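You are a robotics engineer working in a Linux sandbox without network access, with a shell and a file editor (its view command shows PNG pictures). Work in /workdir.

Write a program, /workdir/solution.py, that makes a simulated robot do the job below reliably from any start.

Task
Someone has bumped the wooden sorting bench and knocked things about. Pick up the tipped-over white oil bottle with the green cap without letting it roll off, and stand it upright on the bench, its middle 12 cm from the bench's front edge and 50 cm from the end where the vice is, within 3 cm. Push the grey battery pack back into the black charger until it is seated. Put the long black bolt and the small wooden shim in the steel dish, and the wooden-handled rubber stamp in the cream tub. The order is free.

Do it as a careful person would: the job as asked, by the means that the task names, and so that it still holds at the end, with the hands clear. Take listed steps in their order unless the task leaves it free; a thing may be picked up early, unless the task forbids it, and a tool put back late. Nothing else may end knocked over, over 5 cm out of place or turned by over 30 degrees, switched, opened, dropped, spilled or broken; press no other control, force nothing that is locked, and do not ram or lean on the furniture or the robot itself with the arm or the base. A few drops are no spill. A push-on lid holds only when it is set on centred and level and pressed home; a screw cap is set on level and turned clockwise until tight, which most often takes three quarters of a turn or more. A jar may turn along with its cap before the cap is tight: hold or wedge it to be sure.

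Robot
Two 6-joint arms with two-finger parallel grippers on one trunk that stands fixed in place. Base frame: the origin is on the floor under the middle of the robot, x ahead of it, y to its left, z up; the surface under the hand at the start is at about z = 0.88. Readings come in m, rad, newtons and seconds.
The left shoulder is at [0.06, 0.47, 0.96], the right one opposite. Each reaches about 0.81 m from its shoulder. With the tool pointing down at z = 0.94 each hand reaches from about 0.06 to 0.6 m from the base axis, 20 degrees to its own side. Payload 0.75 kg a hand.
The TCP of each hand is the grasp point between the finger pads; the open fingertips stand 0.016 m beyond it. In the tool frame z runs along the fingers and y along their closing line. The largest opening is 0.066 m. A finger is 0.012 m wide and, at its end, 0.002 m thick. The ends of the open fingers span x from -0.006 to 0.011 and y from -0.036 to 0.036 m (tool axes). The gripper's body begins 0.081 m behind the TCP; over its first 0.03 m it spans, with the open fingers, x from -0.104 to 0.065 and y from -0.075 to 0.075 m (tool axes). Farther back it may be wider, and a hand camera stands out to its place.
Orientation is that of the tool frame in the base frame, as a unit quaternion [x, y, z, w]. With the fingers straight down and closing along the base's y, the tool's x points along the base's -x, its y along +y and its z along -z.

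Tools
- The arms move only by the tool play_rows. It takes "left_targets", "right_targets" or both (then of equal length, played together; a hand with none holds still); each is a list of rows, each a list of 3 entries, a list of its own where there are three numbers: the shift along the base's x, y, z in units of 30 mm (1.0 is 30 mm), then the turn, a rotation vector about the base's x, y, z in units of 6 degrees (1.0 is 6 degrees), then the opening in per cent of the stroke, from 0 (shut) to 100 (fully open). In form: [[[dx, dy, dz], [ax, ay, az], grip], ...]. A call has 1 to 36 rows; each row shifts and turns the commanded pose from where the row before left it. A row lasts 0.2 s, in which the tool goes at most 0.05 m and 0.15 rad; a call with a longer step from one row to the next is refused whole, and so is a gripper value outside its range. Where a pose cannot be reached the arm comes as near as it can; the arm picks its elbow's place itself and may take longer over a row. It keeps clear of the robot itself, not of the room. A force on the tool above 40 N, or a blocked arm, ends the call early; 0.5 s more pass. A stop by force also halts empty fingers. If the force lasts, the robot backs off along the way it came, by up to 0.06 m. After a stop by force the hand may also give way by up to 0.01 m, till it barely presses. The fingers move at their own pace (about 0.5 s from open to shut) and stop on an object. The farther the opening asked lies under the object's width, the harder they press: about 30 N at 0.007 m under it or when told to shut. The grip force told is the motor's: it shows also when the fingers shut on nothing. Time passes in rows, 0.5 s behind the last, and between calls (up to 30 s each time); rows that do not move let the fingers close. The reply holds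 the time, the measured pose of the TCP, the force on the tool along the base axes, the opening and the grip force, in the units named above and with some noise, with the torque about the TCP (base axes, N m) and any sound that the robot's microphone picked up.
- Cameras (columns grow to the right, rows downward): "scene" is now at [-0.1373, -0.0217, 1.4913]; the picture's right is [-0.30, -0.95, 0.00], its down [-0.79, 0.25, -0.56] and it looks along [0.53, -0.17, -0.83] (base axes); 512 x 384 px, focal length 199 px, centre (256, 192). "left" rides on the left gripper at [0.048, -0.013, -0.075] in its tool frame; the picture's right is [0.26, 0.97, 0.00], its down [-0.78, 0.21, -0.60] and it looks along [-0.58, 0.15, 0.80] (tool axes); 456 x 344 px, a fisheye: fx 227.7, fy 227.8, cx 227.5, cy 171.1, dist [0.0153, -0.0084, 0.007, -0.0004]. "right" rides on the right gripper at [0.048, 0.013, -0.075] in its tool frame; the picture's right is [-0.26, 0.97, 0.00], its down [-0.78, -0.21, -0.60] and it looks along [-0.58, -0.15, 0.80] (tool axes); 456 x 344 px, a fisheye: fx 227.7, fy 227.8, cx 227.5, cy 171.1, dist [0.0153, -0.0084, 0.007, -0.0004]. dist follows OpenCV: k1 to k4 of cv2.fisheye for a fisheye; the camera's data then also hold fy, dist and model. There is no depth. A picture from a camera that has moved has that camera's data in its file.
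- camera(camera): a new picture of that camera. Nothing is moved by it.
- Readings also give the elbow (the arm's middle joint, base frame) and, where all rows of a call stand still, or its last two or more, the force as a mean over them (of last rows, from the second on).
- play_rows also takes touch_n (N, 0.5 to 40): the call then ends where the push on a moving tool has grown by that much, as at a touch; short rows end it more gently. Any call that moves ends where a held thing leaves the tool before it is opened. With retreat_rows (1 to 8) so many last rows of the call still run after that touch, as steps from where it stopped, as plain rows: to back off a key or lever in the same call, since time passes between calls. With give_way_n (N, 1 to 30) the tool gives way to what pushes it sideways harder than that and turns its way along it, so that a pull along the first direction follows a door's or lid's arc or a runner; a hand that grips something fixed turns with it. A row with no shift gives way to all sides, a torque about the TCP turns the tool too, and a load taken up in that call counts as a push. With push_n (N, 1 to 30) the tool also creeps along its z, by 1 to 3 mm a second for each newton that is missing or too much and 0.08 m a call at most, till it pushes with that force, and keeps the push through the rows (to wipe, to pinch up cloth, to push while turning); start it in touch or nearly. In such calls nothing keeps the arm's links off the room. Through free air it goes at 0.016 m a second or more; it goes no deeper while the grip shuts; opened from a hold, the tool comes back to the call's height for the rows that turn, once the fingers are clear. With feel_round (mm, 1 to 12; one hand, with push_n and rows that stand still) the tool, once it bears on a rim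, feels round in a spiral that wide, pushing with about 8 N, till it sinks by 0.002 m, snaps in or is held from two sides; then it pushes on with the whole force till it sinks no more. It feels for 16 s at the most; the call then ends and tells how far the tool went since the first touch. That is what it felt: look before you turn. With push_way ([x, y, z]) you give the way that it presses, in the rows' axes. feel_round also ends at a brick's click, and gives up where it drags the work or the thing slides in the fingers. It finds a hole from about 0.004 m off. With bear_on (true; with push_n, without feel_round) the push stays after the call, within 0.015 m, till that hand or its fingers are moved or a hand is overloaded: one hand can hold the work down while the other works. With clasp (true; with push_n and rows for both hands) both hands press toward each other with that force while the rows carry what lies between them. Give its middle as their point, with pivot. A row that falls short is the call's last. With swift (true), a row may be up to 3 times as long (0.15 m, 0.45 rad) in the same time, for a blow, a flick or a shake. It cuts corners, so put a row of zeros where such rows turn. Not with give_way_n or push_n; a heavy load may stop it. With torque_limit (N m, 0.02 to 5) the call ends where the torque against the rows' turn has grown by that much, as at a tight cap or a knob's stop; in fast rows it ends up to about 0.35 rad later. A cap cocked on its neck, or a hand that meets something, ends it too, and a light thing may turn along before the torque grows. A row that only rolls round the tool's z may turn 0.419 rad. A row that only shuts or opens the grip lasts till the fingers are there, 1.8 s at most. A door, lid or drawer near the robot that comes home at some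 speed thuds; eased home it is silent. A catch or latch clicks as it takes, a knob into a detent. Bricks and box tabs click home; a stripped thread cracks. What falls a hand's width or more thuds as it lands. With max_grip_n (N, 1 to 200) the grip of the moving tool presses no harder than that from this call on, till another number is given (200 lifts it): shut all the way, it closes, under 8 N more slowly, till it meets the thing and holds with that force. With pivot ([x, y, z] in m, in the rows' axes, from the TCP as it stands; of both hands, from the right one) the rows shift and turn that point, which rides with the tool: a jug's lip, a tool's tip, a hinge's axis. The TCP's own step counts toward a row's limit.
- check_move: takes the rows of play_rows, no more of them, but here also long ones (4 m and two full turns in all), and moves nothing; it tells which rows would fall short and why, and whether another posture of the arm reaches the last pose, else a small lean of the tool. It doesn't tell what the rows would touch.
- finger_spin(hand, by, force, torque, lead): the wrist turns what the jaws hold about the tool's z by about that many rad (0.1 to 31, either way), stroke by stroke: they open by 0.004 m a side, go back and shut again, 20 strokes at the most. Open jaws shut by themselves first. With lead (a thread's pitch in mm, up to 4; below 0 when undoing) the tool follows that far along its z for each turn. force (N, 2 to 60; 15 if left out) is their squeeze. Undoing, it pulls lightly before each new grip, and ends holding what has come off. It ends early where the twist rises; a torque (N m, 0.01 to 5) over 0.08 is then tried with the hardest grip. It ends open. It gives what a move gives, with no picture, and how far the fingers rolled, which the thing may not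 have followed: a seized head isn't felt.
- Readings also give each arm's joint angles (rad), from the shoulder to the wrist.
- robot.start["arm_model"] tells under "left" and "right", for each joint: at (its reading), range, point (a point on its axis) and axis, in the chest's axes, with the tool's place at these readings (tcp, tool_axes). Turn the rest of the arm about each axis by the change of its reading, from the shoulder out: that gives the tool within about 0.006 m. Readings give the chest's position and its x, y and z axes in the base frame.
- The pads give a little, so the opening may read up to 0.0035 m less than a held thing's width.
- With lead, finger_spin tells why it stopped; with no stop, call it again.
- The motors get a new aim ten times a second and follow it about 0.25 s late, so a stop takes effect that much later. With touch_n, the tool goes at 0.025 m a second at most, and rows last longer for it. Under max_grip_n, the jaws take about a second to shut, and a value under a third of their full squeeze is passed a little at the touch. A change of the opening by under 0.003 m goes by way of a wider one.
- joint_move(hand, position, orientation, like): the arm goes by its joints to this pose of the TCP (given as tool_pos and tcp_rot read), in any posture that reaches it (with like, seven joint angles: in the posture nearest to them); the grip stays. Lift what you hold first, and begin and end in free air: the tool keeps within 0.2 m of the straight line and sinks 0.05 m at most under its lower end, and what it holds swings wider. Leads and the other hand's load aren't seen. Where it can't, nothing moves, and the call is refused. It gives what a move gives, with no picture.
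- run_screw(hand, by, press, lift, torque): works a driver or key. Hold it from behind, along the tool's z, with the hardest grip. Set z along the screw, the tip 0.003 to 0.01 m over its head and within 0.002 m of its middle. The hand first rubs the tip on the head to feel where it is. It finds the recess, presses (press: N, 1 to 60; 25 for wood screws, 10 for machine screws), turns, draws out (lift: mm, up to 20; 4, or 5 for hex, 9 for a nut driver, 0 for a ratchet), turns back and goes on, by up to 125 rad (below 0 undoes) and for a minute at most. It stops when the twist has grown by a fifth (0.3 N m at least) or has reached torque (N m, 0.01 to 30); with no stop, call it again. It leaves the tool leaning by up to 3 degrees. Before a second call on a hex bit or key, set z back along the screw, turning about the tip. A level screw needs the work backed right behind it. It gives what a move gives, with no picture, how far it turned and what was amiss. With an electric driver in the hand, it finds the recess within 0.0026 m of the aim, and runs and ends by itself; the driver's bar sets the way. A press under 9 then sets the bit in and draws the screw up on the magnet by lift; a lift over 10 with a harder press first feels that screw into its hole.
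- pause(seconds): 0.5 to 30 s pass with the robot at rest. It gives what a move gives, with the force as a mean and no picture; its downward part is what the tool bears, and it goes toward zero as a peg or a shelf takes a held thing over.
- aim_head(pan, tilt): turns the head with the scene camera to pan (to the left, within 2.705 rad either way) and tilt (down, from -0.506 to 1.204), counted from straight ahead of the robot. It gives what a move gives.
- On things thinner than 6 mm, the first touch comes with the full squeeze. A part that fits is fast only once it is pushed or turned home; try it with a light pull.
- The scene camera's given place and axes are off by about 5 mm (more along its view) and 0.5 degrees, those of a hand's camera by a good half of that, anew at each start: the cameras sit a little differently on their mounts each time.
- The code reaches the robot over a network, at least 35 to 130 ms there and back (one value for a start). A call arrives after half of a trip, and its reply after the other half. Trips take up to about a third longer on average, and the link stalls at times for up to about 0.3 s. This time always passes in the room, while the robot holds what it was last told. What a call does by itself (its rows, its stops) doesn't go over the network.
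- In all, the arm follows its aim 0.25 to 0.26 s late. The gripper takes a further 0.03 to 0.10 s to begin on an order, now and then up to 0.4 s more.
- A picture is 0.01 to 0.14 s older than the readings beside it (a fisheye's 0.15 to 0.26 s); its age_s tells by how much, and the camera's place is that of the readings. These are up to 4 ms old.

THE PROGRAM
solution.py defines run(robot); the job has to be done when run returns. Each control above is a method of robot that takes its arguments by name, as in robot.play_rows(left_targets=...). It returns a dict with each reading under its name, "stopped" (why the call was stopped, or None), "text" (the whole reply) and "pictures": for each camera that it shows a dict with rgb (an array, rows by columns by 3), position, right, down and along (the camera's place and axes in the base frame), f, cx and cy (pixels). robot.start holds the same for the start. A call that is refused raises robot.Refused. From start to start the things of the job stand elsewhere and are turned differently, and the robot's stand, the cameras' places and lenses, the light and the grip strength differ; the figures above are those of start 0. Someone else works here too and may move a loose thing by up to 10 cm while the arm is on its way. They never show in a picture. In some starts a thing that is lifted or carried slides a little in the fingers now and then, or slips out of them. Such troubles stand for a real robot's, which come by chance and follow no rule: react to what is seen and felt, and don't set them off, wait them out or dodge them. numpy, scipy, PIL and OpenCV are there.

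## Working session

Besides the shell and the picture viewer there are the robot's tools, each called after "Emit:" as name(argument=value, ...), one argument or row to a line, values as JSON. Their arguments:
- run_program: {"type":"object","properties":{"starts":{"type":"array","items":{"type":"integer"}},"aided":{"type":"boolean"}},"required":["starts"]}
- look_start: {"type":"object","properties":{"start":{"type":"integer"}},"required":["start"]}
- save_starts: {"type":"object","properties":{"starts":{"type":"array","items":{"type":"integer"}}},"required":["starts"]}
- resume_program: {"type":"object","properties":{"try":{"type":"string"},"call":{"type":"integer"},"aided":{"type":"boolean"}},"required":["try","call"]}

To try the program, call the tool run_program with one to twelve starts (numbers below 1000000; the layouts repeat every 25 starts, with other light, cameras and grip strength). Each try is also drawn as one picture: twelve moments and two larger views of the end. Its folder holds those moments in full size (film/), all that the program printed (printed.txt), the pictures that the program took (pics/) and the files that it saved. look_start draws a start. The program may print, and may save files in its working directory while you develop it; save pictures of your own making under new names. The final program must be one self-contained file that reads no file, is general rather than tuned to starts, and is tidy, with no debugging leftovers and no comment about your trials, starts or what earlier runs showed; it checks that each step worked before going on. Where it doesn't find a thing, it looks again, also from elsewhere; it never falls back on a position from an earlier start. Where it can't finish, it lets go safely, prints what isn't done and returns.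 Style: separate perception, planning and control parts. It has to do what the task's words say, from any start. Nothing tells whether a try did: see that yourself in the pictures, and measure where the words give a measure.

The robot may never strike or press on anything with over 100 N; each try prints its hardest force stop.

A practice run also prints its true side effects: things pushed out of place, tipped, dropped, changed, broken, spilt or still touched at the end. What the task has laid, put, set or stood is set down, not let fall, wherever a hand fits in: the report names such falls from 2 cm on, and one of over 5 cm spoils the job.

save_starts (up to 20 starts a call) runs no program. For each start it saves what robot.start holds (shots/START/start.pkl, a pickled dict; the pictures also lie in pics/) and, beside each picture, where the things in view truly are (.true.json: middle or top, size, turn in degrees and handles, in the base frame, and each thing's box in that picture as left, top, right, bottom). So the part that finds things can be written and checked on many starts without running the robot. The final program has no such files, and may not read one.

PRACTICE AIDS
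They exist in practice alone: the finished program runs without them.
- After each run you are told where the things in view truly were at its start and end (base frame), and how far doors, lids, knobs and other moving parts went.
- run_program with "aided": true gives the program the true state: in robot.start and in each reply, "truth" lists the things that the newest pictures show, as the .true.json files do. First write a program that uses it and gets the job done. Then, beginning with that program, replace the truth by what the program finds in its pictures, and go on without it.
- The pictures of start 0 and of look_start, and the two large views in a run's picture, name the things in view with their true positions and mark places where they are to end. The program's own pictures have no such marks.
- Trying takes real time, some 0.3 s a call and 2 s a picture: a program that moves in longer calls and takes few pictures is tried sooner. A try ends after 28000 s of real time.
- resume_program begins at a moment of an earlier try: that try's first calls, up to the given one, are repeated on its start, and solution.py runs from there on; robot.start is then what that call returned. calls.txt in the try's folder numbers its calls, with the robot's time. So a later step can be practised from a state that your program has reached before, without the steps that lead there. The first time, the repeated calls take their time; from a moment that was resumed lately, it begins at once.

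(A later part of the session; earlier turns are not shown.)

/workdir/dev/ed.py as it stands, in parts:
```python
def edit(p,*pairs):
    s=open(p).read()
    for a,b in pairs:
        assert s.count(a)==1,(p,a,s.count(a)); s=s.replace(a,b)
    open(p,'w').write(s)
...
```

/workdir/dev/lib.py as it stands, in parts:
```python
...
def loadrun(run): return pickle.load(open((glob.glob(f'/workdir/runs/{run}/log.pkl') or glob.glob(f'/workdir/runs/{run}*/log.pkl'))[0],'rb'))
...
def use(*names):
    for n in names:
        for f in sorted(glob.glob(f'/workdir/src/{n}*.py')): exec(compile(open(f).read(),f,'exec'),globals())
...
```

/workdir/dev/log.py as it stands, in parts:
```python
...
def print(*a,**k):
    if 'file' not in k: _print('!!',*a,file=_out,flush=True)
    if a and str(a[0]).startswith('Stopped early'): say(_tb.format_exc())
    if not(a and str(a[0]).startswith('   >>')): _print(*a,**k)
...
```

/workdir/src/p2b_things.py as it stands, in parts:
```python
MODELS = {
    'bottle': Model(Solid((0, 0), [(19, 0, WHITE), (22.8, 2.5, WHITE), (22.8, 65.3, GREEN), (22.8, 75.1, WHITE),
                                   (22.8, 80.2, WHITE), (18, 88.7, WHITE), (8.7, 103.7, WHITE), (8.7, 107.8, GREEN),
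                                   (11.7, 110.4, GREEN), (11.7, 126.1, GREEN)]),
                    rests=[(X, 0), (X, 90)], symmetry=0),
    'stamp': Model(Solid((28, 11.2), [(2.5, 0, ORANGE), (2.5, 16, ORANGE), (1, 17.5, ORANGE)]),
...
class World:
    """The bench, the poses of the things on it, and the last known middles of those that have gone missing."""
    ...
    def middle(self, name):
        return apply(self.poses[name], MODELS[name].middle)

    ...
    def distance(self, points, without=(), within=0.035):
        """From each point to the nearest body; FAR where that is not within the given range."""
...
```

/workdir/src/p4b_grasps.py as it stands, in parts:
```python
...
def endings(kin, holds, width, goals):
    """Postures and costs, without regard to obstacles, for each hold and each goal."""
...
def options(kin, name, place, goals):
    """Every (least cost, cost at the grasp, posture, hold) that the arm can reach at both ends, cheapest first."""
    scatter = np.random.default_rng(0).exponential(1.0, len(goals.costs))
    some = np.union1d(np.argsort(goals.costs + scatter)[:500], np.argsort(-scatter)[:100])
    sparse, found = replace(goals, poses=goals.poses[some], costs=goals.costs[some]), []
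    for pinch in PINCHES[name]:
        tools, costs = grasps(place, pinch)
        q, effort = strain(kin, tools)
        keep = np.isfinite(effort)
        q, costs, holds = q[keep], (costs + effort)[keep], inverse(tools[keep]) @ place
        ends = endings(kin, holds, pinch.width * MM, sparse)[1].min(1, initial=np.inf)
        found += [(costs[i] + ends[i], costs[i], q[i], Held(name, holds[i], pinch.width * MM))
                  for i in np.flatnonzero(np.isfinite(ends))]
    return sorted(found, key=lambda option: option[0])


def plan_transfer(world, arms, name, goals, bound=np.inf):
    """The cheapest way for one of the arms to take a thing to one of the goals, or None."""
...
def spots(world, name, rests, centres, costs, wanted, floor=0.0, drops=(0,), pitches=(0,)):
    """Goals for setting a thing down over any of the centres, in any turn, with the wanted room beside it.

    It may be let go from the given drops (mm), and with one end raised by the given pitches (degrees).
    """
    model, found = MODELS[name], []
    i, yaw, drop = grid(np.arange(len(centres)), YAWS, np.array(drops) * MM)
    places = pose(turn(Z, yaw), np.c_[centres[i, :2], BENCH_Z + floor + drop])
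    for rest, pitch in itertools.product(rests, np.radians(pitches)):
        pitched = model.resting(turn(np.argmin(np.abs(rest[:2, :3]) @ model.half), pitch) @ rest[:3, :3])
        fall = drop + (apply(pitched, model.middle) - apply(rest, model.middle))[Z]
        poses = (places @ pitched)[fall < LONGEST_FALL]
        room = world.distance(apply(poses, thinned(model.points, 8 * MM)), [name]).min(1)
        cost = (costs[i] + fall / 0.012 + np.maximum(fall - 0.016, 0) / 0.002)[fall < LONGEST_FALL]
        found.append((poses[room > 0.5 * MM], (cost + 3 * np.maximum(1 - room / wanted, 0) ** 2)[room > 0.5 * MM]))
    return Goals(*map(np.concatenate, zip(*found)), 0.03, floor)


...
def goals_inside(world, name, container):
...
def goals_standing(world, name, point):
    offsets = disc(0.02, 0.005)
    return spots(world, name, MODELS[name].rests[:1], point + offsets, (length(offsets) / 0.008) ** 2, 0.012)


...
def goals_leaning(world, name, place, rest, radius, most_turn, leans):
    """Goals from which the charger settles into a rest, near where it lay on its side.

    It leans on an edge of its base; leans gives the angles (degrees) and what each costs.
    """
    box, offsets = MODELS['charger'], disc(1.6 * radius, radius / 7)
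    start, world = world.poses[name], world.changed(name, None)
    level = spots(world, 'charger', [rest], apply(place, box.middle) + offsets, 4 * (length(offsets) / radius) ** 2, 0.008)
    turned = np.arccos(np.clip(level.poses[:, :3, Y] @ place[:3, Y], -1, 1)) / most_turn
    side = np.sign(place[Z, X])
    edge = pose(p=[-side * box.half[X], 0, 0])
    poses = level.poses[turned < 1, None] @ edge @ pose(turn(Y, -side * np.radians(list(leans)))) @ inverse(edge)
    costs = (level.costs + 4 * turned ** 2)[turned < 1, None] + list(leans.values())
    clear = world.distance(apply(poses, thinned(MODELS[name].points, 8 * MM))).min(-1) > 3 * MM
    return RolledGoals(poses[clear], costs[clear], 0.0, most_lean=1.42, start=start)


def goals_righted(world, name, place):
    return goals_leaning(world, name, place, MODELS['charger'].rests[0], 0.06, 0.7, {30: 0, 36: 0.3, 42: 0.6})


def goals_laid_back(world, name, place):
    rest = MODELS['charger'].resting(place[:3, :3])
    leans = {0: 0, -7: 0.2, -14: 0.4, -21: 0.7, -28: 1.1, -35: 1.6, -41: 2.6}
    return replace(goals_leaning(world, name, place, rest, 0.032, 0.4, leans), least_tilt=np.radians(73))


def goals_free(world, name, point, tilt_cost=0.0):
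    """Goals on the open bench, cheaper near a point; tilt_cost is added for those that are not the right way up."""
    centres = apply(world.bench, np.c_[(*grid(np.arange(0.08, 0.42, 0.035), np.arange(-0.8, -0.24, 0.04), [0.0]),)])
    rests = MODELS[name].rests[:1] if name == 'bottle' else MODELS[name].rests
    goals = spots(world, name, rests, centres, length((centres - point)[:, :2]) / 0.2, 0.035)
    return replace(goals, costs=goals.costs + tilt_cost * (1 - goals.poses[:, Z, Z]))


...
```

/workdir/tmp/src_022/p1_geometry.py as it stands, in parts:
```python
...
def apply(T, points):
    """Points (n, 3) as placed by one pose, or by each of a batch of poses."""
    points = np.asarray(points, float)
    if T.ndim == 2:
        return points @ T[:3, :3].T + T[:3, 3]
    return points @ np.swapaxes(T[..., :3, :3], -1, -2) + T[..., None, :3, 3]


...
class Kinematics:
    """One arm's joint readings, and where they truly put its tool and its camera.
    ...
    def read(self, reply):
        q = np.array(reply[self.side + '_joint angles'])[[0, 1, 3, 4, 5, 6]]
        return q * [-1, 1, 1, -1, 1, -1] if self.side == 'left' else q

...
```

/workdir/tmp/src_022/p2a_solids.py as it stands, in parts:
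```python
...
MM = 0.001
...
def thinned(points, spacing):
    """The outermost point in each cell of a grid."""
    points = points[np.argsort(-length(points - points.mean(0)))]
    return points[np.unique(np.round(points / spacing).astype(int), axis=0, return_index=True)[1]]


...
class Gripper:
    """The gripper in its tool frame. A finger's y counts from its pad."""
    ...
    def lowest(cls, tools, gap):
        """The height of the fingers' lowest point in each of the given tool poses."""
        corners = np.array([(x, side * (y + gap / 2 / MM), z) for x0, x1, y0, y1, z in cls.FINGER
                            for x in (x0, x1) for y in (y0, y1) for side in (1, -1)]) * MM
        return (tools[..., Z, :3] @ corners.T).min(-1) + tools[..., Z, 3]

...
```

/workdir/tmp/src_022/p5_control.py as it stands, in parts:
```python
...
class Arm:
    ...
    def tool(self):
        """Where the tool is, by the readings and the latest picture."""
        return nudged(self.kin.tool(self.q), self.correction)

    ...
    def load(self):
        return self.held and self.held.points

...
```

```bash
cd /workdir; cat src/p2b_things.py; cat dev/lib.py; cat > dev/t_mem.py <<'EOF'
exec(open('/workdir/dev/lib.py').read()); use('p0','p1','p2','p3','p4')
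import tracemalloc, resource
def m(label,f):
    tracemalloc.start(); t=time.time(); r=f(); c,p=tracemalloc.get_traced_memory(); tracemalloc.stop(); print(label,'peak %.0f MB'%(p/1e6),'t %.1f'%(time.time()-t),flush=True); return r
print('rss',resource.getrusage(0).ru_maxrss/1e3)
D=loadrun(sys.argv[1]); K={h:Kinematics(h,D['start']) for h in ('right','left')}
for l in D['log']:
    if l['kind']=='pic': K[l['side']].error=l['error']
P=[l for l in D['log'] if l['kind']=='pic' and 'charger' in l.get('poses',{})]
W=World(D['bench']); W.poses=dict(P[0]['poses']); T0=W.poses['charger']; T1=P[-1]['poses']['charger']
for n,c in (('bolt','dish'),('shim','dish'),('stamp','tub')):
    G=m('inside '+n,lambda:goals_inside(W,n,c)); m(' transfer',lambda:plan_transfer(W,K.values(),n,G))
G=m('stand',lambda:goals_standing(W,'bottle',apply(W.bench,np.array([.12,-.5,0])))); m(' transfer',lambda:plan_transfer(W,K.values(),'bottle',G))
for n in ('battery','bottle'): m('free '+n,lambda:goals_free(W,n,W.middle(n)))
G=m('righted',lambda:goals_righted(W,'charger',T0)); m(' transfer',lambda:plan_transfer(W,K.values(),'charger',G))
W.poses.pop('battery'); del W.poses['charger']; n='loaded charger'; W.poses[n]=T1
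G=m('laid',lambda:goals_laid_back(W,n,T0)); m(' transfer',lambda:plan_transfer(W,K.values(),n,G))
EOF
python3 dev/t_mem.py 023_start210
```

```text
MODELS = {
    'bottle': Model(Solid((0, 0), [(19, 0, WHITE), (22.8, 2.5, WHITE), (22.8, 65.3, GREEN), (22.8, 75.1, WHITE),
                                   (22.8, 80.2, WHITE), (18, 88.7, WHITE), (8.7, 103.7, WHITE), (8.7, 107.8, GREEN),
                                   (11.7, 110.4, GREEN), (11.7, 126.1, GREEN)]),
                    rests=[(X, 0), (X, 90)], symmetry=0),
    'stamp': Model(Solid((28, 11.2), [(2.5, 0, ORANGE), (2.5, 16, ORANGE), (1, 17.5, ORANGE)]),
                   Solid((0, 0), [(8.6, 17, ORANGE), (7.6, 27, ORANGE), (7.5, 37, ORANGE), (12.4, 49, ORANGE),
                                  (15.6, 58, ORANGE), (15.4, 65, ORANGE), (11.2, 72, ORANGE), (5, 75.8, ORANGE)]),
                   rests=[(X, 0), (X, 88), (Y, 108)], symmetry=2),
    'shim': Model(Solid((58.4, 5.4), [(0.5, 0, OLIVE), (0.5, 19.6, OLIVE)]), rests=[(X, 0), (X, 90)], symmetry=2),
    'bolt': Model(Solid((0, 0), [(6, 0, BLACK), (6, 4.4, BLACK), (2.7, 4.4, BLACK), (2.7, 59.4, BLACK)]),
                  rests=[(X, 93.4)], symmetry=0),
    'battery': Model(Solid((10.9, 9.5), [(2.8, 0, BLACK), (2.8, 24, BLACK)]),
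                     Solid((6.9, 4.3), [(11.8, 23.8, BLACK), (15.9, 29.4, BLACK), (17.9, 38.6, GREY), (18.6, 45, GREY),
                                        (17.6, 50.1, GREY), (14, 52.2, PLATE)]),
                     rests=[(X, 0), (X, 180), (X, 90), (Y, 90)], symmetry=2),
    'charger': Model(Solid((32.8, 56), [(5.5, 0, SLATE), (6.5, 42.5, SLATE), (2.3, 47.2, SLATE)]),
                     marks=[patch((28.2, 12.1), (0, -40.3), 47.2, SLATE, BLUE),
                            patch((16, 14.1), (0, 20), 47.2, SLATE, BLACK)],
                     rests=[(X, 0), (Y, 91), (Y, -91)], wobble=0.08),
    'tub': Model(Solid((22.4, 27.4), [(15.7, 0, CREAM), (18.8, 5.9, CREAM), (18.8, 58.5, CREAM), (17.3, 58.5, CREAM),
                                      (15, 3, CREAM)]), symmetry=2),
    'dish': Model(Solid((0, 0), [(60, 0, OTHER), (66, 8, OTHER), (72.5, 38, OTHER), (74.5, 40.5, STEEL),
                                 (70.5, 40.5, STEEL), (63.5, 9, STEEL), (58, 3, STEEL)]), symmetry=0),
}
HOLDERS = ('dish', 'tub', 'charger')

# The battery's foot in the charger's frame when it is seated, and how deep the socket is.
SEAT, SOCKET_DEPTH = np.array([0, 20, 20.2]) * MM, 27 * MM
MODELS['loaded charger'] = Model(*MODELS['charger'].solids, *[solid.moved(SEAT) for solid in MODELS['battery'].solids],
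                                 marks=MODELS['charger'].marks[:1], rests=[(X, 0), (Y, 91), (Y, -91)], wobble=0.08)

# What is built on the bench, in mm in the bench frame: x inward from the front edge, y along it from the vice's end.
FITTINGS = [Shape(block(*bounds)) for bounds in [
    ((-10, 138), (-210, -50), (0, 25)),  # foot of the vice
    ((-90, 108), (-200, -60), (-40, 125)),  # vice
    ((460, 620), (-415, 0), (0, 320)),  # drawer cabinet
    ((515, 620), (-1500, -490), (0, 110)),  # cable trunking
    ((480, 520), (-625, -575), (15, 90)),  # the charger's plug
    ((208, 432), (-940, -760), (0, 20)),  # scale
    ((20, 175), (-1090, -965), (0, 20)),  # ink pad
    ((60, 620), (-1500, -1085), (0, 200)),  # motor test rig
    ((610, 680), (-1500, 400), (0, 700)),  # wall
]]


class World:
    """The bench, the poses of the things on it, and the last known middles of those that have gone missing."""

    def __init__(self, bench):
        self.bench = bench
        self.poses, self.lost = {}, {}

    def bodies(self, without=()):
        return [(shape, self.bench) for shape in FITTINGS] + \
               [(MODELS[name], place) for name, place in self.poses.items() if name not in without]

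    def changed(self, name, place):
        """A copy in which a thing lies elsewhere, or is gone if place is None."""
        world = World(self.bench)
        world.poses = {other: known for other, known in {**self.poses, name: place}.items() if known is not None}
        return world

    def middle(self, name):
        return apply(self.poses[name], MODELS[name].middle)

    def holds(self, holder, name):
        """Whether the middle or the foot of a thing lies within the outline of another one."""
        points = apply(inverse(self.poses[holder]) @ self.poses[name], [MODELS[name].middle, np.zeros(3)])
        walls = MODELS[holder].walls
        return (points @ walls[:, :3].T + walls[:, 3]).max(1).min() < -2 * MM

    def distance(self, points, without=(), within=0.035):
        """From each point to the nearest body; FAR where that is not within the given range."""
        flat = np.ascontiguousarray(points.reshape(-1, 3).T, np.float32)
        nearest = np.full(flat.shape[1], FAR, np.float32)
        for shape, place in self.bodies(without):
            middle, half = apply(place, shape.middle), np.abs(place[:3, :3]) @ shape.half + within
            near = np.flatnonzero(flat[Z] < middle[Z] + half[Z])
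            for axis in (Y, X):
                near = near[np.abs(flat[axis, near] - middle[axis]) < half[axis]]
            if len(near):
                nearest[near] = np.minimum(nearest[near], shape.distance(apply(inverse(place), flat[:, near].T)))
        return nearest.reshape(points.shape[:-1])

    def room(self, kin, q, gap, load=None, floor=0.0, stride=1):
        """The least free space round the arm in each posture.

        load is a carried thing's points in the tool frame. The bench counts as lying floor higher than it does
        for the fingers and the load, and at its true height for the rest. A stride makes the test rough and quick.
        """
        q = np.atleast_2d(q)
        if len(q) > 200:
            return np.concatenate([self.room(kin, part, gap, load, floor, stride)
                                   for part in np.array_split(q, len(q) // 200 + 1)])
        points, extra = Gripper.points(kin, gap)
        if load is not None:
            points, extra = np.vstack([points, load]), np.r_[extra, np.zeros(len(load))]
        points, extra = apply(kin.tool(q), points[::stride]), extra[::stride]
        above = points[..., Z] - BENCH_Z - np.where(extra > 0, max(floor, 0), floor)
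        hand = (np.minimum(self.distance(points), above) - extra).min(1)
        centres, radii = kin.spine(q)
        return np.minimum(hand, (self.distance(centres, within=FAR) - radii).min(1))
import sys,pickle,time,glob,os
os.chdir('/workdir')
import numpy as np, cv2
np.set_printoptions(precision=2,suppress=True,linewidth=220)
def loadrun(run): return pickle.load(open((glob.glob(f'/workdir/runs/{run}/log.pkl') or glob.glob(f'/workdir/runs/{run}*/log.pkl'))[0],'rb'))
def sheet(ims,path,cols=4,s=1.0,labels=None):
    ims=[cv2.resize(np.ascontiguousarray(im[...,::-1]),None,fx=s,fy=s,interpolation=cv2.INTER_CUBIC if s>1 else cv2.INTER_AREA) for im in ims]
    for i,im in enumerate(ims): cv2.putText(im,str(labels[i] if labels else i),(3,14),0,.5,(0,0,255),1)
    while len(ims)%cols: ims.append(ims[0]*0)
    cv2.imwrite(path,np.vstack([np.hstack(ims[i:i+cols]) for i in range(0,len(ims),cols)]))
def use(*names):
    for n in names:
        for f in sorted(glob.glob(f'/workdir/src/{n}*.py')): exec(compile(open(f).read(),f,'exec'),globals())
def views_of(D):
    st=D['start']; K={h:Kinematics(h,st) for h in ('right','left')}; V=[]
    for l in D['log']:
        if l['kind']!='pic': continue
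        K[l['side']].error=l['error']
        v=View(dict(st['pictures'][l['side']],rgb=l['rgb']),K[l['side']],l['q'],l['gap'],WOOD_RGB); v.pose=l['pose']; v.log=l; V.append(v)
    return K,V
def wire(im,v,T,s,col=(0,255,0),k=1):
    lo,hi=s.middle-s.half,s.middle+s.half; C=np.c_[tuple(grid(*zip(lo,hi)))]
    for a in range(8):
        for b in range(a):
            if bin(a^b).count('1')==1:
                P=apply(T,np.linspace(C[a],C[b],30)); P=P[v.local(P)[:,2]>0.02]
                if len(P)>1: cv2.polylines(im,[((v.project(P)+.5)*k).astype(np.int32)],False,col,1,cv2.LINE_AA)

def crop(v,model,T,others=(),size=300,draw=True,pad=1.15):
    c=apply(T,model.middle); r=length(model.half)/length(c-v.position)*v.focal[0]*pad; k=size/2/r; u=v.project(c)
    M=np.array([[k,0,size/2-k*u[0]],[0,k,size/2-k*u[1]]]); im=cv2.warpAffine(np.clip(255*(v.levelled/255)**.7,0,255).astype(np.uint8),M,(size,size),flags=cv2.INTER_CUBIC)
    if draw:
        o=Outline.of(model,T,v,list(others))
        for p,m in zip(v.project(o.points)@M[:,:2].T+M[:,2],o.materials): cv2.circle(im,tuple((p*16).astype(int)),14,(255,0,0) if m[1]==OTHER else (255,255,0),-1,cv2.LINE_AA,4)
    return im
rss 138.98
inside bolt peak 11 MB t 0.1
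 transfer peak 29 MB t 3.9
inside shim peak 19 MB t 0.3
 transfer peak 112 MB t 3.5
inside stamp peak 16 MB t 0.0
 transfer peak 154 MB t 1.4
stand peak 37 MB t 0.1
 transfer peak 163 MB t 0.4
free battery peak 42 MB t 0.5
free bottle peak 82 MB t 0.2
righted peak 488 MB t 2.1
 transfer peak 15 MB t 0.4
laid peak 410 MB t 1.8
 transfer peak 4 MB t 0.9
```

```bash
cd /workdir; python3 - <<'EOF'
exec(open('dev/ed.py').read())
edit('src/p2b_things.py',("""    def room(self, kin, q, gap""","""    def clearance(self, poses, points, without=()):
        \"\"\"The least free space round a thing's points in each of many poses.\"\"\"
        flat, points = poses.reshape(-1, 4, 4), thinned(points, 8 * MM)
        parts = [self.distance(apply(part, points), without).min(-1) for part in np.array_split(flat, len(flat) // 300 + 1)]
        return np.concatenate(parts).reshape(poses.shape[:-2])

    def room(self, kin, q, gap"""))
edit('src/p4b_grasps.py',("room = world.distance(apply(poses, thinned(model.points, 8 * MM)), [name]).min(1)","room = world.clearance(poses, model.points, [name])"),
("clear = world.distance(apply(poses, thinned(MODELS[name].points, 8 * MM))).min(-1) > 3 * MM","clear = world.clearance(poses, MODELS[name].points) > 3 * MM"),
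("""        ends = endings(kin, holds, pinch.width * MM, sparse)[1].min(1, initial=np.inf)
""","""        ends = np.concatenate([endings(kin, part, pinch.width * MM, sparse)[1].min(1, initial=np.inf)
                               for part in np.array_split(holds, len(holds) // 60 + 1)])
"""))
EOF
python3 dev/t_mem.py 023_start210; cat dev/t_search.py | head -30; cat runs/023_start200/trace.txt | grep -n -i -B3 -A3 "shim" | cut -c1-200 | tail -90
```

```text
rss 138.712
inside bolt peak 5 MB t 0.2
 transfer peak 15 MB t 3.9
inside shim peak 6 MB t 0.3
 transfer peak 19 MB t 3.5
inside stamp peak 5 MB t 0.0
 transfer peak 17 MB t 1.7
stand peak 10 MB t 0.1
 transfer peak 17 MB t 0.4
free battery peak 6 MB t 0.8
free bottle peak 8 MB t 0.3
righted peak 23 MB t 1.4
 transfer peak 15 MB t 0.5
laid peak 17 MB t 1.2
 transfer peak 4 MB t 0.7
exec(open('/workdir/dev/lib.py').read()); use('p0','p1','p2','p3','p4a'); exec(open('dev/truthpose.py').read())
FIT=pickle.load(open('tmp/colours.pkl','rb'))[1]
for run in sys.argv[1:]:
    run='007_start'+run; D=loadrun(run); K,V=views_of(D); V=V[:D['nS']]; t=time.time()
    S=Search(V,D['bench'],(0,-.95),(.48,-.15)); W=World(D['bench']); out=[]; t1=time.time()-t
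    for n in ('dish','tub','charger','bottle','stamp','battery','shim','bolt'):
        m=MODELS[n]; free=lambda T: (W.distance(apply(T,m.points))<0.004).mean()<0.25
        seeds=S.seeds(m,8,free); R=[fitted(m,[s],V,W.bodies()) for s in seeds[:8 if n=="bolt" else 1]]; R=[r for r in R if r[1] is not None]
        sc,T=identified(m,seeds,V,W.bodies()); W.poses[n]=T
        wrong=max([r[0] for r in R if length(r[1][:3,3]-T[:3,3])>.08]+[0])
        out.append('%s#%d %.2f/%.2f %.0f'%(n[:4],np.argmax([r[0] for r in R]),sc,wrong,m.apart(T,FIT[run][n])*1e3))
    print(run[9:],' | '.join(out),'t %.1f %.1f'%(t1,time.time()-t),flush=True)
1-[0 t=0] survey
2:   search 20 True {'bolt': ([0.379, -0.054, 0.884], 0.81), 'dish': ([0.602, -0.073, 0.902], 0.54), 'shim': ([0.297, -0.169, 0.89], 0.63), 'stamp': ([0.347, -0.318, 0.918], 0.69), 'tub': ([0.394, 0.1
3-[45 t=101] plan
4-   plan bolt right  cost 1.4 tilt 30 43 q2 1.41 0.97 open 27
5-[45 t=101] inspect dish right
--
26-   look #29 corr [ 0. -0.  0.  0.  0. -0.]
27-   confirm bolt 10.4 mm score 0.66
28-[76 t=182] plan
29:   plan shim right  cost 3.2 tilt 35 35 q2 2.30 0.88 open 34
30-[76 t=182] inspect dish right
31-   look #30 corr [ 0.3 -1.  -0.3  1.2 -1.7 -1.4]
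32-   look #31 corr [ 0.1 -0.3  0.3  0.2 -5.6  0. ]
33-   confirm dish 0.5 mm score 0.53
34:[80 t=190] inspect shim right
35-   look #32 corr [ 0.   0.1 -0.1  0.6 -1.6  0.3]
36-   look #33 corr [ 0.1 -0.6 -0.   0.1 -1.4  0.7]
37:   confirm shim 0.4 mm score 0.74
38-[84 t=198] plan
39:   plan shim right  cost 3.0 tilt 35 35 q2 1.37 0.88 open 34
40-[84 t=198] grip right
41:   look #34 corr [-0.2  0.8  0.1  2.  -1.  -1.3] shim 0.3 (0.84)
42:   look #35 corr [-0.6 -0.5 -0.3 -3.4 -0.5 -0.1] shim 0.7 (0.76)
43:   held shim score 0.68  gap 10.7
44-   look #36 corr [-0.5  0.2 -0.4  0.3 -0.1 -1.1]
45-[97 t=222] carry dish right
46:   held shim score 0.68 ('SLID', [1.3, 0.4, 2.6, -0.0, -17.1, 0.7]) gap 10.7
47-   look #37 corr [ 1.  -0.7  0.8  1.1 -4.8 -1.7] bolt 1.2 (0.36) dish 1.2 (0.67)
48-[106 t=246] release right
49:[108 t=250] inspect shim right
50-   look #38 corr [ 0.9  1.5 -1.5  1.7  0.1 -1.4]
51-   look #39 corr [-0.4 -0.3 -1.  -0.2  0.9 -1. ]
52:   confirm shim 42.9 mm score 0.64
53-[113 t=258] plan
54:   plan shim NONE
55-[113 t=258] plan
56-   plan stamp right  cost 0.9 tilt 35 36 q2 1.57 0.86 open 53
57-[113 t=258] inspect tub right
--
78-   look #49 corr [ 0.1 -0.   0.2 -0.  -1.7 -0. ]
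79-   confirm stamp 4.0 mm score 0.67
80-[145 t=324] plan
81:   plan shim NONE
82-[145 t=324] plan
83-   plan battery right  cost 1.4 tilt 20 19 q2 1.61 1.01 open 66
84-[145 t=324] inspect charger right
--
114-   look #61 corr [ 0.6  0.2 -0.5  1.  -1.3 -1.3]
115-   confirm battery 2.5 mm score 0.70
116-[184 t=394] plan
117:   plan shim NONE
118-[184 t=394] plan
119-   plan bottle right  cost 1.0 tilt 45 45 q2 2.26 1.78 open 66
120-[184 t=394] inspect bottle right
--
139-   look #70 corr [ 0.7  0.3  0.3  0.9 -2.9 -0.1]
140-   confirm bottle 0.7 mm score 0.70
141-[208 t=447] plan
142:   plan shim NONE
143-[208 t=447] free_hands
144:!! Not done: the shim in the dish.
145-calls 209 pics 71 real 537 t 453.4
```

```bash
cd /workdir; cat dev/show.py; cat dev/t_true.py; python3 dev/t_true.py 023_start200 37 41 shim,dish,bolt 2>&1 | tail -20; K=1.3 C=2 python3 dev/show.py 023_start200 37,38,39,40 shim,dish,bolt
```

```text
# usage: show.py run idx,idx,... [draw names] 
exec(open('/workdir/dev/lib.py').read()); use('p0','p1','p2','p3','p4')
D=loadrun(sys.argv[1]); idx=[int(i) for i in sys.argv[2].split(',')]; names=sys.argv[3].split(',') if len(sys.argv)>3 else []
P=[l for l in D['log'] if l['kind']=='pic']; K,V=views_of(dict(D,log=[P[i] for i in idx])); ims=[]; k=float(os.environ.get('K',1.4))
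for v in V:
    im=cv2.resize(np.clip(255*(v.levelled/255)**.8,0,255).astype(np.uint8),None,fx=k,fy=k,interpolation=cv2.INTER_CUBIC); l=v.log; poses=dict(l.get('poses',{}))
    if l.get('held'): poses[l['held'][0]]=v.tool@l['held'][1]
    for n in names:
        if n in poses:
            o=Outline.of(MODELS[n],poses[n],v,[(MODELS[m],p) for m,p in poses.items() if m!=n])
            for p in (v.project(o.points)+.5)*k-.5: cv2.circle(im,tuple((p*16).astype(int)),14,(255,0,0),-1,cv2.LINE_AA,4)
    ims.append(im)
sheet(ims,'tmp/s.png',cols=int(os.environ.get('C',2)),labels=idx)
# in-hand truth vs estimate: python3 dev/t_true.py run from to
exec(open('/workdir/dev/lib.py').read()); use('p0','p1','p2','p3','p4')
D=loadrun(sys.argv[1]); P=[l for l in D['log'] if l['kind']=='pic']
TN=dict(battery='spare battery pack',charger='battery charger',bottle='silicone oil bottle',stamp='rubber stamp',shim='wooden shim',bolt='roller bolt')
for i in range(int(sys.argv[2]),int(sys.argv[3])+1):
    l=P[i]; K,(v,)=views_of(dict(D,log=[l])); T={t['name']:t for t in l['truth']}; s=str(i)
    poses=dict(l.get('poses',{}))
    if l.get('held'): poses[l['held'][0]]=v.tool@l['held'][1]
    for n in sys.argv[4].split(','):
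        if TN[n] in T and n in poses:
            t=T[TN[n]]; s+='  %s true-est %s tilt %s/%.0f yaw %s/%.0f'%(n,((np.array(t['centre'])-apply(poses[n],MODELS[n].middle))*1e3).round(0),t.get('tilt'),np.degrees(np.arccos(poses[n][2,2])),t.get('yaw'),np.degrees(np.arctan2(poses[n][1,0],poses[n][0,0])))
    print(s)
Traceback (most recent call last):
  File "/workdir/dev/t_true.py", line 10, in <module>
    if TN[n] in T and n in poses:
       ~~^^^
KeyError: 'dish'
```

View /workdir/tmp/s.png

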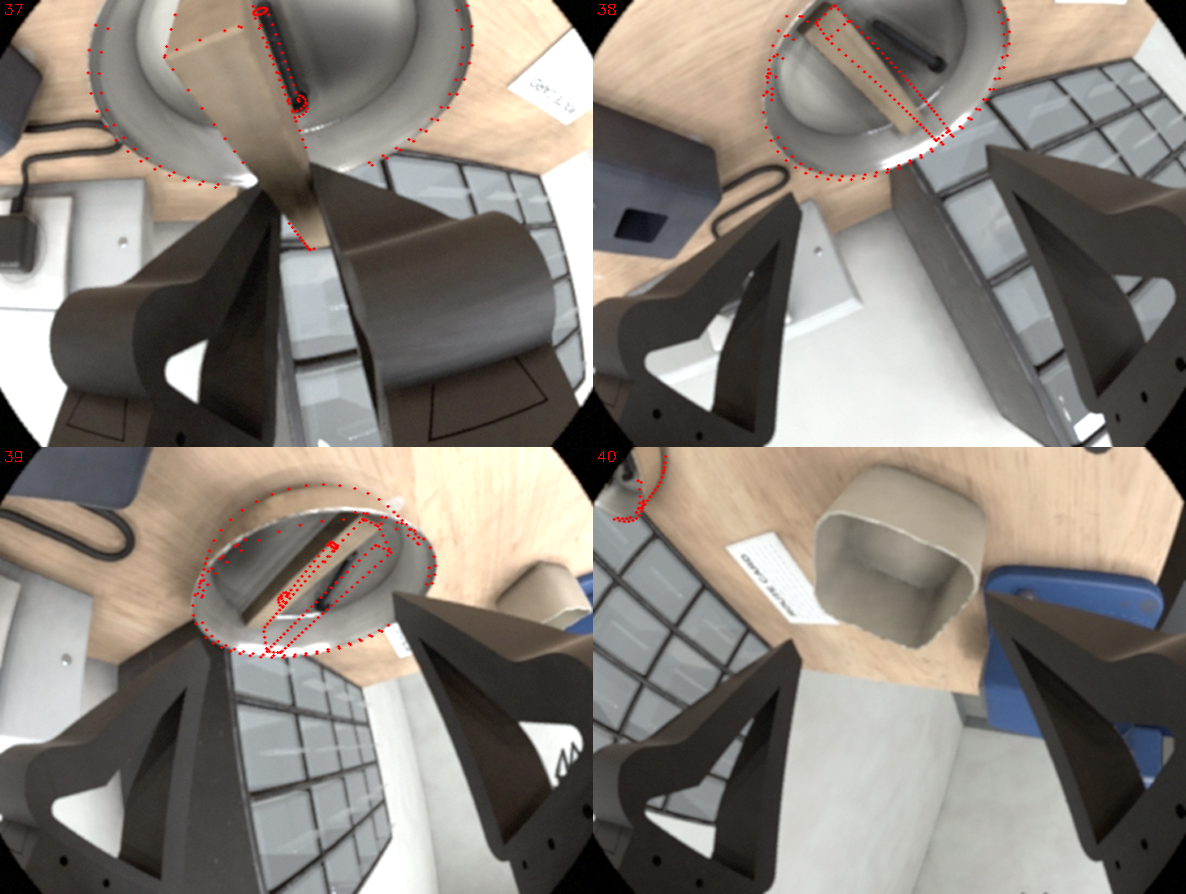

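```bash
cd /workdir; python3 - <<'EOF'
exec(open('/workdir/dev/lib.py').read()); use('p0','p1','p2','p3','p4')
D=loadrun('023_start200'); print(list(D['TT'])); P=[l for l in D['log'] if l['kind']=='pic']
for i in (37,38,39,40,41):
    p=P[i]['poses']; T={t['name']:t for t in P[i]['truth']}
    print(i,{n:apply(p[n],MODELS[n].middle).round(3).tolist() for n in ('dish','shim','bolt') if n in p},{k:(t.get('centre'),t.get('tilt'),t.get('yaw')) for k,t in T.items() if 'shim' in k or 'dish' in k or 'bolt' in k})
print(D['poses']['shim'])
EOF
```

```text
['battery charger', 'roller bolt', 'steel parts dish', 'wooden shim', 'silicone oil bottle', 'side bench top', 'rubber stamp', 'empty plastic tub', 'ink pad', 'lid', 'motor test switch', 'route card', 'vice jaw', 'second second small parts cabinet drawer', 'second left small parts cabinet drawer', 'top second small parts cabinet drawer', 'top left small parts cabinet drawer', 'third second small parts cabinet drawer', 'vice screw bar', 'spare battery pack', 'top right small parts cabinet drawer', 'second right small parts cabinet drawer', 'left side bench drawer', 'parts scale tare button', 'parts scale', 'motor test stand cord', 'right side bench drawer', 'battery charger plug', 'motor test stand plug', 'battery charger cord', 'third right small parts cabinet drawer', 'second third small parts cabinet drawer', 'bottom right small parts cabinet drawer', 'third third small parts cabinet drawer', 'bottom third small parts cabinet drawer']
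37 {'dish': [0.603, -0.072, 0.902], 'bolt': [0.605, -0.072, 0.897]} {'roller bolt': ([0.605, -0.074, 0.898], 86, -51.0), 'steel parts dish': ([0.606, -0.074, 0.901], 0, 6.0), 'wooden shim': ([0.601, -0.08, 0.956], 1, -150.0)}
38 {'dish': [0.603, -0.072, 0.902], 'shim': [0.604, -0.071, 0.913], 'bolt': [0.605, -0.072, 0.897]} {'roller bolt': ([0.596, -0.056, 0.899], 86, 137.0), 'steel parts dish': ([0.606, -0.074, 0.901], 0, 6.0), 'wooden shim': ([0.611, -0.083, 0.902], 79, -154.0)}
39 {'dish': [0.603, -0.072, 0.902], 'shim': [0.604, -0.071, 0.913], 'bolt': [0.605, -0.072, 0.897]} {'roller bolt': ([0.596, -0.056, 0.899], 86, 137.0), 'steel parts dish': ([0.606, -0.074, 0.901], 0, 6.0), 'wooden shim': ([0.611, -0.083, 0.902], 79, -154.0)}
40 {'dish': [0.603, -0.072, 0.902], 'shim': [0.621, -0.074, 0.884], 'bolt': [0.605, -0.072, 0.897]} {'roller bolt': ([0.596, -0.056, 0.899], 86, 137.0), 'steel parts dish': ([0.606, -0.074, 0.901], 0, 6.0), 'wooden shim': ([0.611, -0.083, 0.902], 79, -154.0)}
41 {'dish': [0.603, -0.072, 0.902], 'shim': [0.621, -0.074, 0.884], 'bolt': [0.605, -0.072, 0.897]} {'roller bolt': ([0.596, -0.056, 0.899], 86, 137.0), 'steel parts dish': ([0.606, -0.074, 0.901], 0, 6.0), 'wooden shim': ([0.611, -0.083, 0.902], 79, -154.0)}
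[[ 0.9  -0.15  0.4   0.62]
 [ 0.43  0.31 -0.85 -0.07]
 [ 0.    0.94  0.34  0.88]
 [ 0.    0.    0.    1.  ]]
```

```bash
cd /workdir; cat > dev/t_floor.py <<'EOF'
exec(open('/workdir/dev/lib.py').read()); use('p0','p1','p2','p3','p4')
for run in sorted(glob.glob('runs/023_*/log.pkl')):
    D=pickle.load(open(run,'rb')); TT=D['TT']; K={h:Kinematics(h,D['start']) for h in ('right','left')}
    for l in D['log']:
        if l['kind']=='pic': K[l['side']].error=l['error']
    s=run[5:17]+' dish %s %s'%(TT['steel parts dish']['centre'][2],TT['steel parts dish']['size'])
    for n in ('roller bolt','wooden shim'): s+=' | %s z %.0f t%s'%(n[-4:],(TT[n]['centre'][2]-.88)*1e3,TT[n]['tilt'])
    for l in D['log']:
        if l['kind']=='follow' and l['k'].get('contact') and l['held'] in('bolt','shim'):
            k=K[l['side']]; s+='\n     %s want z %.1f got %.1f tips %.1f force %s'%(l['held'],(k.tool(l['path'][-1])[2,3]-.88)*1e3,(k.tool(l['q'])[2,3]-.88)*1e3,(Gripper.lowest(k.tool(l['q']),.01)-.88)*1e3,l['reply'][l['side']+'_wrist_force'])
    print(s)
EOF
python3 dev/t_floor.py; cat src/p5_control.py
```

```text
023_start200 dish 0.901 [0.15, 0.146, 0.042] | bolt z 19 t86 | shim z 22 t79
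     bolt want z 26.6 got 32.0 tips 13.7 force [-10.3, -10.0, -2.5]
     shim want z 33.4 got 45.9 tips 27.6 force [20.7, 15.7, 13.4]
023_start201 dish 0.901 [0.15, 0.146, 0.042] | bolt z 19 t86 | shim z 23 t67
     bolt want z 35.4 got 34.4 tips 22.2 force [6.0, 4.5, -2.8]
     shim want z 32.2 got 42.0 tips 23.7 force [-1.7, -0.5, 5.5]
023_start202 dish 0.901 [0.15, 0.146, 0.042] | bolt z 19 t86 | shim z 24 t0
     bolt want z 24.1 got 27.4 tips 15.2 force [2.9, 2.2, 0.8]
     shim want z 38.3 got 38.5 tips 20.2 force [-14.5, -12.6, -6.2]
023_start203 dish 0.901 [0.15, 0.146, 0.042] | bolt z 19 t86 | shim z 24 t0
     bolt want z 38.6 got 40.3 tips 27.2 force [-2.9, 1.5, -0.2]
     shim want z 43.9 got 46.4 tips 28.3 force [1.9, -0.4, -1.4]
023_start205 dish 0.901 [0.15, 0.146, 0.042] | bolt z 29 t65 | shim z 24 t0
     shim want z 40.2 got 39.8 tips 22.3 force [-5.9, -4.7, -1.8]
     bolt want z 46.0 got 46.6 tips 29.2 force [7.8, -4.8, -0.8]
023_start206 dish 0.901 [0.15, 0.146, 0.042] | bolt z 19 t86 | shim z 24 t0
     bolt want z 31.4 got 40.1 tips 29.6 force [16.4, -15.8, 8.1]
     shim want z 42.3 got 44.0 tips 26.2 force [19.4, 15.9, 2.6]
023_start207 dish 0.901 [0.15, 0.146, 0.042] | bolt z 18 t86 | shim z 30 t6
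     bolt want z 19.8 got 30.6 tips 14.5 force [12.4, 12.2, 14.5]
     shim want z 27.9 got 33.7 tips 19.6 force [-8.0, -9.0, 1.2]
023_start208 dish 0.901 [0.15, 0.146, 0.042] | bolt z 19 t86 | shim z 20 t90
     bolt want z 23.4 got 34.3 tips 16.1 force [1.4, 0.7, 12.0]
     shim want z 33.3 got 44.4 tips 26.1 force [-4.2, -4.3, 6.6]
023_start210 dish 0.901 [0.15, 0.146, 0.042] | bolt z 18 t86 | shim z 23 t73
     bolt want z 36.8 got 38.8 tips 21.4 force [-9.2, -6.6, -2.5]
     shim want z 42.3 got 46.9 tips 28.8 force [5.0, 4.2, 1.7]
# ======================================================================================
# Control
# ======================================================================================


class Setback(Exception):
    """A step cannot go on as planned; the message tells what was seen or felt."""


class Arm:
    """Moves one arm along paths of joint readings, works its fingers and takes its pictures.

    Friction leaves each joint a dead band round its aim, and weight shifts that band. The arm leads each joint by
    half the band in the way that it is to turn, takes the lead back on arrival and learns the rest from the readings.
    """

    ROW_SHIFT, ROW_TURN, ROWS_PER_CALL = 0.03, np.radians(6), 36
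    STRETCHED = 0.8

    def __init__(self, robot, side):
        self.robot, self.side = robot, side
        self.kin = Kinematics(side, robot.start)
        self.lens = Camera(robot.start['pictures'][side], np.eye(4))
        self.wood_rgb = WOOD_RGB
        self.opening, self.held = MAX_GAP, None
        self.correction, self.snaps = np.zeros(6), 0
        self._note(robot.start)
        self.aim, self.aim_known = self.q.copy(), np.ones(6, bool)

    def _note(self, reply):
        self.reply = reply
        self.q = self.kin.read(reply)
        self.gap = max(reply[self.side + '_finger_gap'], 0.0)
        self.snaps += any(line.startswith('heard') and ('snap' in line or 'click' in line) for line in reply['text'].splitlines())

    @property
    def tool(self):
        """Where the tool is, by the readings and the latest picture."""
        return nudged(self.kin.tool(self.q), self.correction)

    @property
    def load(self):
        return self.held and self.held.points

    def posture(self, goal):
        return self.kin.joints(nudged(goal, -self.correction), LONGEST_REACH)

    def _aim_for(self, q, lead):
        """The aim that leaves the joints at q; lead is 1 for one that turns up, -1 down and 0 for one at rest."""
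        elbow, wrist, tool = self.kin.links(q)
        out, forearm, lever = length((wrist + tool[:3, 3])[:2] / 2), unit(wrist - elbow), np.cross(UP, tool[:3, Z])
        sag = [0, 3.19 * out - 0.12, 0.37, 0.51 * lever @ forearm, 0.31 * lever @ unit(np.cross(forearm, tool[:3, Z])), 0]
        return q + np.radians(lead * [0.14, 0.32 + 1.6 * out, 0.49, 0.13, 0.21, 0.24] - sag)

    def play(self, steps):
        """Play steps of the commanded pose; returns why the robot stopped, or None."""
        grip = float(np.clip(100 * self.opening / MAX_GAP, 0, 100))
        rows = [[(s[:3] / self.ROW_SHIFT).tolist(), (s[3:] / self.ROW_TURN).tolist(), grip] for s in steps]
        for i in range(0, len(rows), self.ROWS_PER_CALL):
            try:
                self._note(self.robot.play_rows(**{self.side + '_targets': rows[i:i + self.ROWS_PER_CALL]}))
                trouble = self.reply['stopped']
            except self.robot.Refused as refusal:
                trouble = str(refusal)
            if trouble:
                self.aim, self.aim_known = self.q.copy(), np.zeros(6, bool)
                return trouble
        return None

    def _timed(self, path, pace):
        """The path cut into rows that start and end gently and go at most pace each."""
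        places = self.kin.nominal(path)
        steps = difference(places[1:], places[:-1])
        cost = np.max([length(steps[:, :3]), 0.3 * length(steps[:, 3:]), 0.4 * np.abs(np.diff(path[:, 2]))], 0)
        way = np.r_[0, np.cumsum(cost + 1e-9)]
        count = int(way[-1] / pace) + 1
        speed = np.r_[1, np.full(count, 2), 1] if count > 1 else np.ones(1)
        marks = np.r_[0, np.cumsum(speed)] / speed.sum() * way[-1]
        return np.stack([np.interp(marks, way, joint) for joint in path.T], -1)

    def _drive(self, path, pace):
        """Play a path once; returns why the robot stopped, or None, and the joints' leads at the end."""
        path = self._timed(np.vstack([self.q, path]), pace)
        lead, aims = np.zeros(6), [self.aim]
        for a, b in zip(path, path[1:]):
            lead = np.clip(lead + (b - a) / 0.001, -1, 1)
            aim = self._aim_for(b, lead)
            step = difference(self.kin.nominal(aim), self.kin.nominal(aims[-1]))
            parts = int(max(length(step[:3]) / 0.045, length(step[3:]) / 0.135)) + 1
            aims += list(np.linspace(aims[-1], aim, parts + 1)[1:])
        self.aim = self._aim_for(path[-1], np.zeros(6))
        places = self.kin.nominal(np.array(aims + aims[-1:] * 2 + [self.aim]))
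        return self.play(difference(places[1:], places[:-1])), lead

    def follow(self, path, pace=0.012, contact=False):
        """Go along a path of joint readings. With contact the arm is expected to be held up on the way.

        In a nearly straight arm the shoulder's friction alone reads as a force that stops it, so there it goes on.
        """
        path, start = np.asarray(path), self.q
        if not np.isfinite(path).all():
            raise Setback('the arm cannot reach there')
        for _ in range(4):
            stopped, lead = self._drive(path, pace)
            if not stopped or 'force on the tool' not in stopped or self.q[2] > self.STRETCHED:
                break
            path = path[min(np.argmin(length(path - self.q)) + 1, len(path) - 1):]
        if stopped:
            raise Setback('the arm stopped: ' + stopped)
        if not contact:
            miss, driven = self.q - path[-1], np.abs(lead) > 0.99
            trust = np.where(self.aim_known & (np.abs(miss) < 0.015), 0.5, 1.0)
            self.aim = self.aim + miss * trust * driven
            self.aim_known |= driven & (np.ptp(np.vstack([start, path]), axis=0) > 0.03)

    def step_to(self, goal, point=Gripper.PAD, contact=False):
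        """One small move to a pose, minding a point of the tool most.

        The shoulder sticks hardest, so the other joints do it wherever that leans the tool only a little.
        """
        offset, weights = pose(p=point), np.array([1 / 0.3 / MM] * 3 + [1 / 0.01] * 3)
        miss = difference(goal @ offset, self.tool @ offset)
        here = self.kin.tool(self.q) @ offset
        slope = difference(self.kin.tool(self.q + 1e-5 * np.eye(6)) @ offset, here).T / 1e-5
        step = np.linalg.lstsq(slope * weights[:, None] * [1, 0, 1, 1, 1, 1], miss * weights, rcond=1e-6)[0]
        goal_q = self.q + step if length(miss[3:] - slope[3:] @ step) < 0.02 else self.posture(goal)
        if not self.kin.freedom(goal_q) > -0.08:
            raise Setback('the arm cannot reach there')
        self.follow([goal_q], contact=contact)

    def settle(self, goal, point=Gripper.PAD, tolerance=1.0 * MM, tries=4):
        """Close in on a nearby pose until a point of the tool is within the tolerance."""
        for _ in range(tries):
            miss = difference(goal @ pose(p=point), self.tool @ pose(p=point))
            if length(miss[:3]) < tolerance and length(miss[3:]) < 0.025:
                return
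            self.step_to(goal, point)

    def relax(self):
        """Stop pushing, and stay where the arm is."""
        self.follow([self.q], contact=True)

    def set_opening(self, opening):
        opening = min(opening, MAX_GAP)
        if abs(opening - self.opening) > MM:
            self.opening = opening
            self.play(np.zeros((1, 6)))

    def picture(self):
        picture = self.robot.camera(camera=self.side)['pictures'][self.side]
        view = View(picture, self.kin, self.q, self.gap, self.wood_rgb)
        self.wood_rgb = 0.7 * self.wood_rgb + 0.3 * view.wood_rgb
        return view
```

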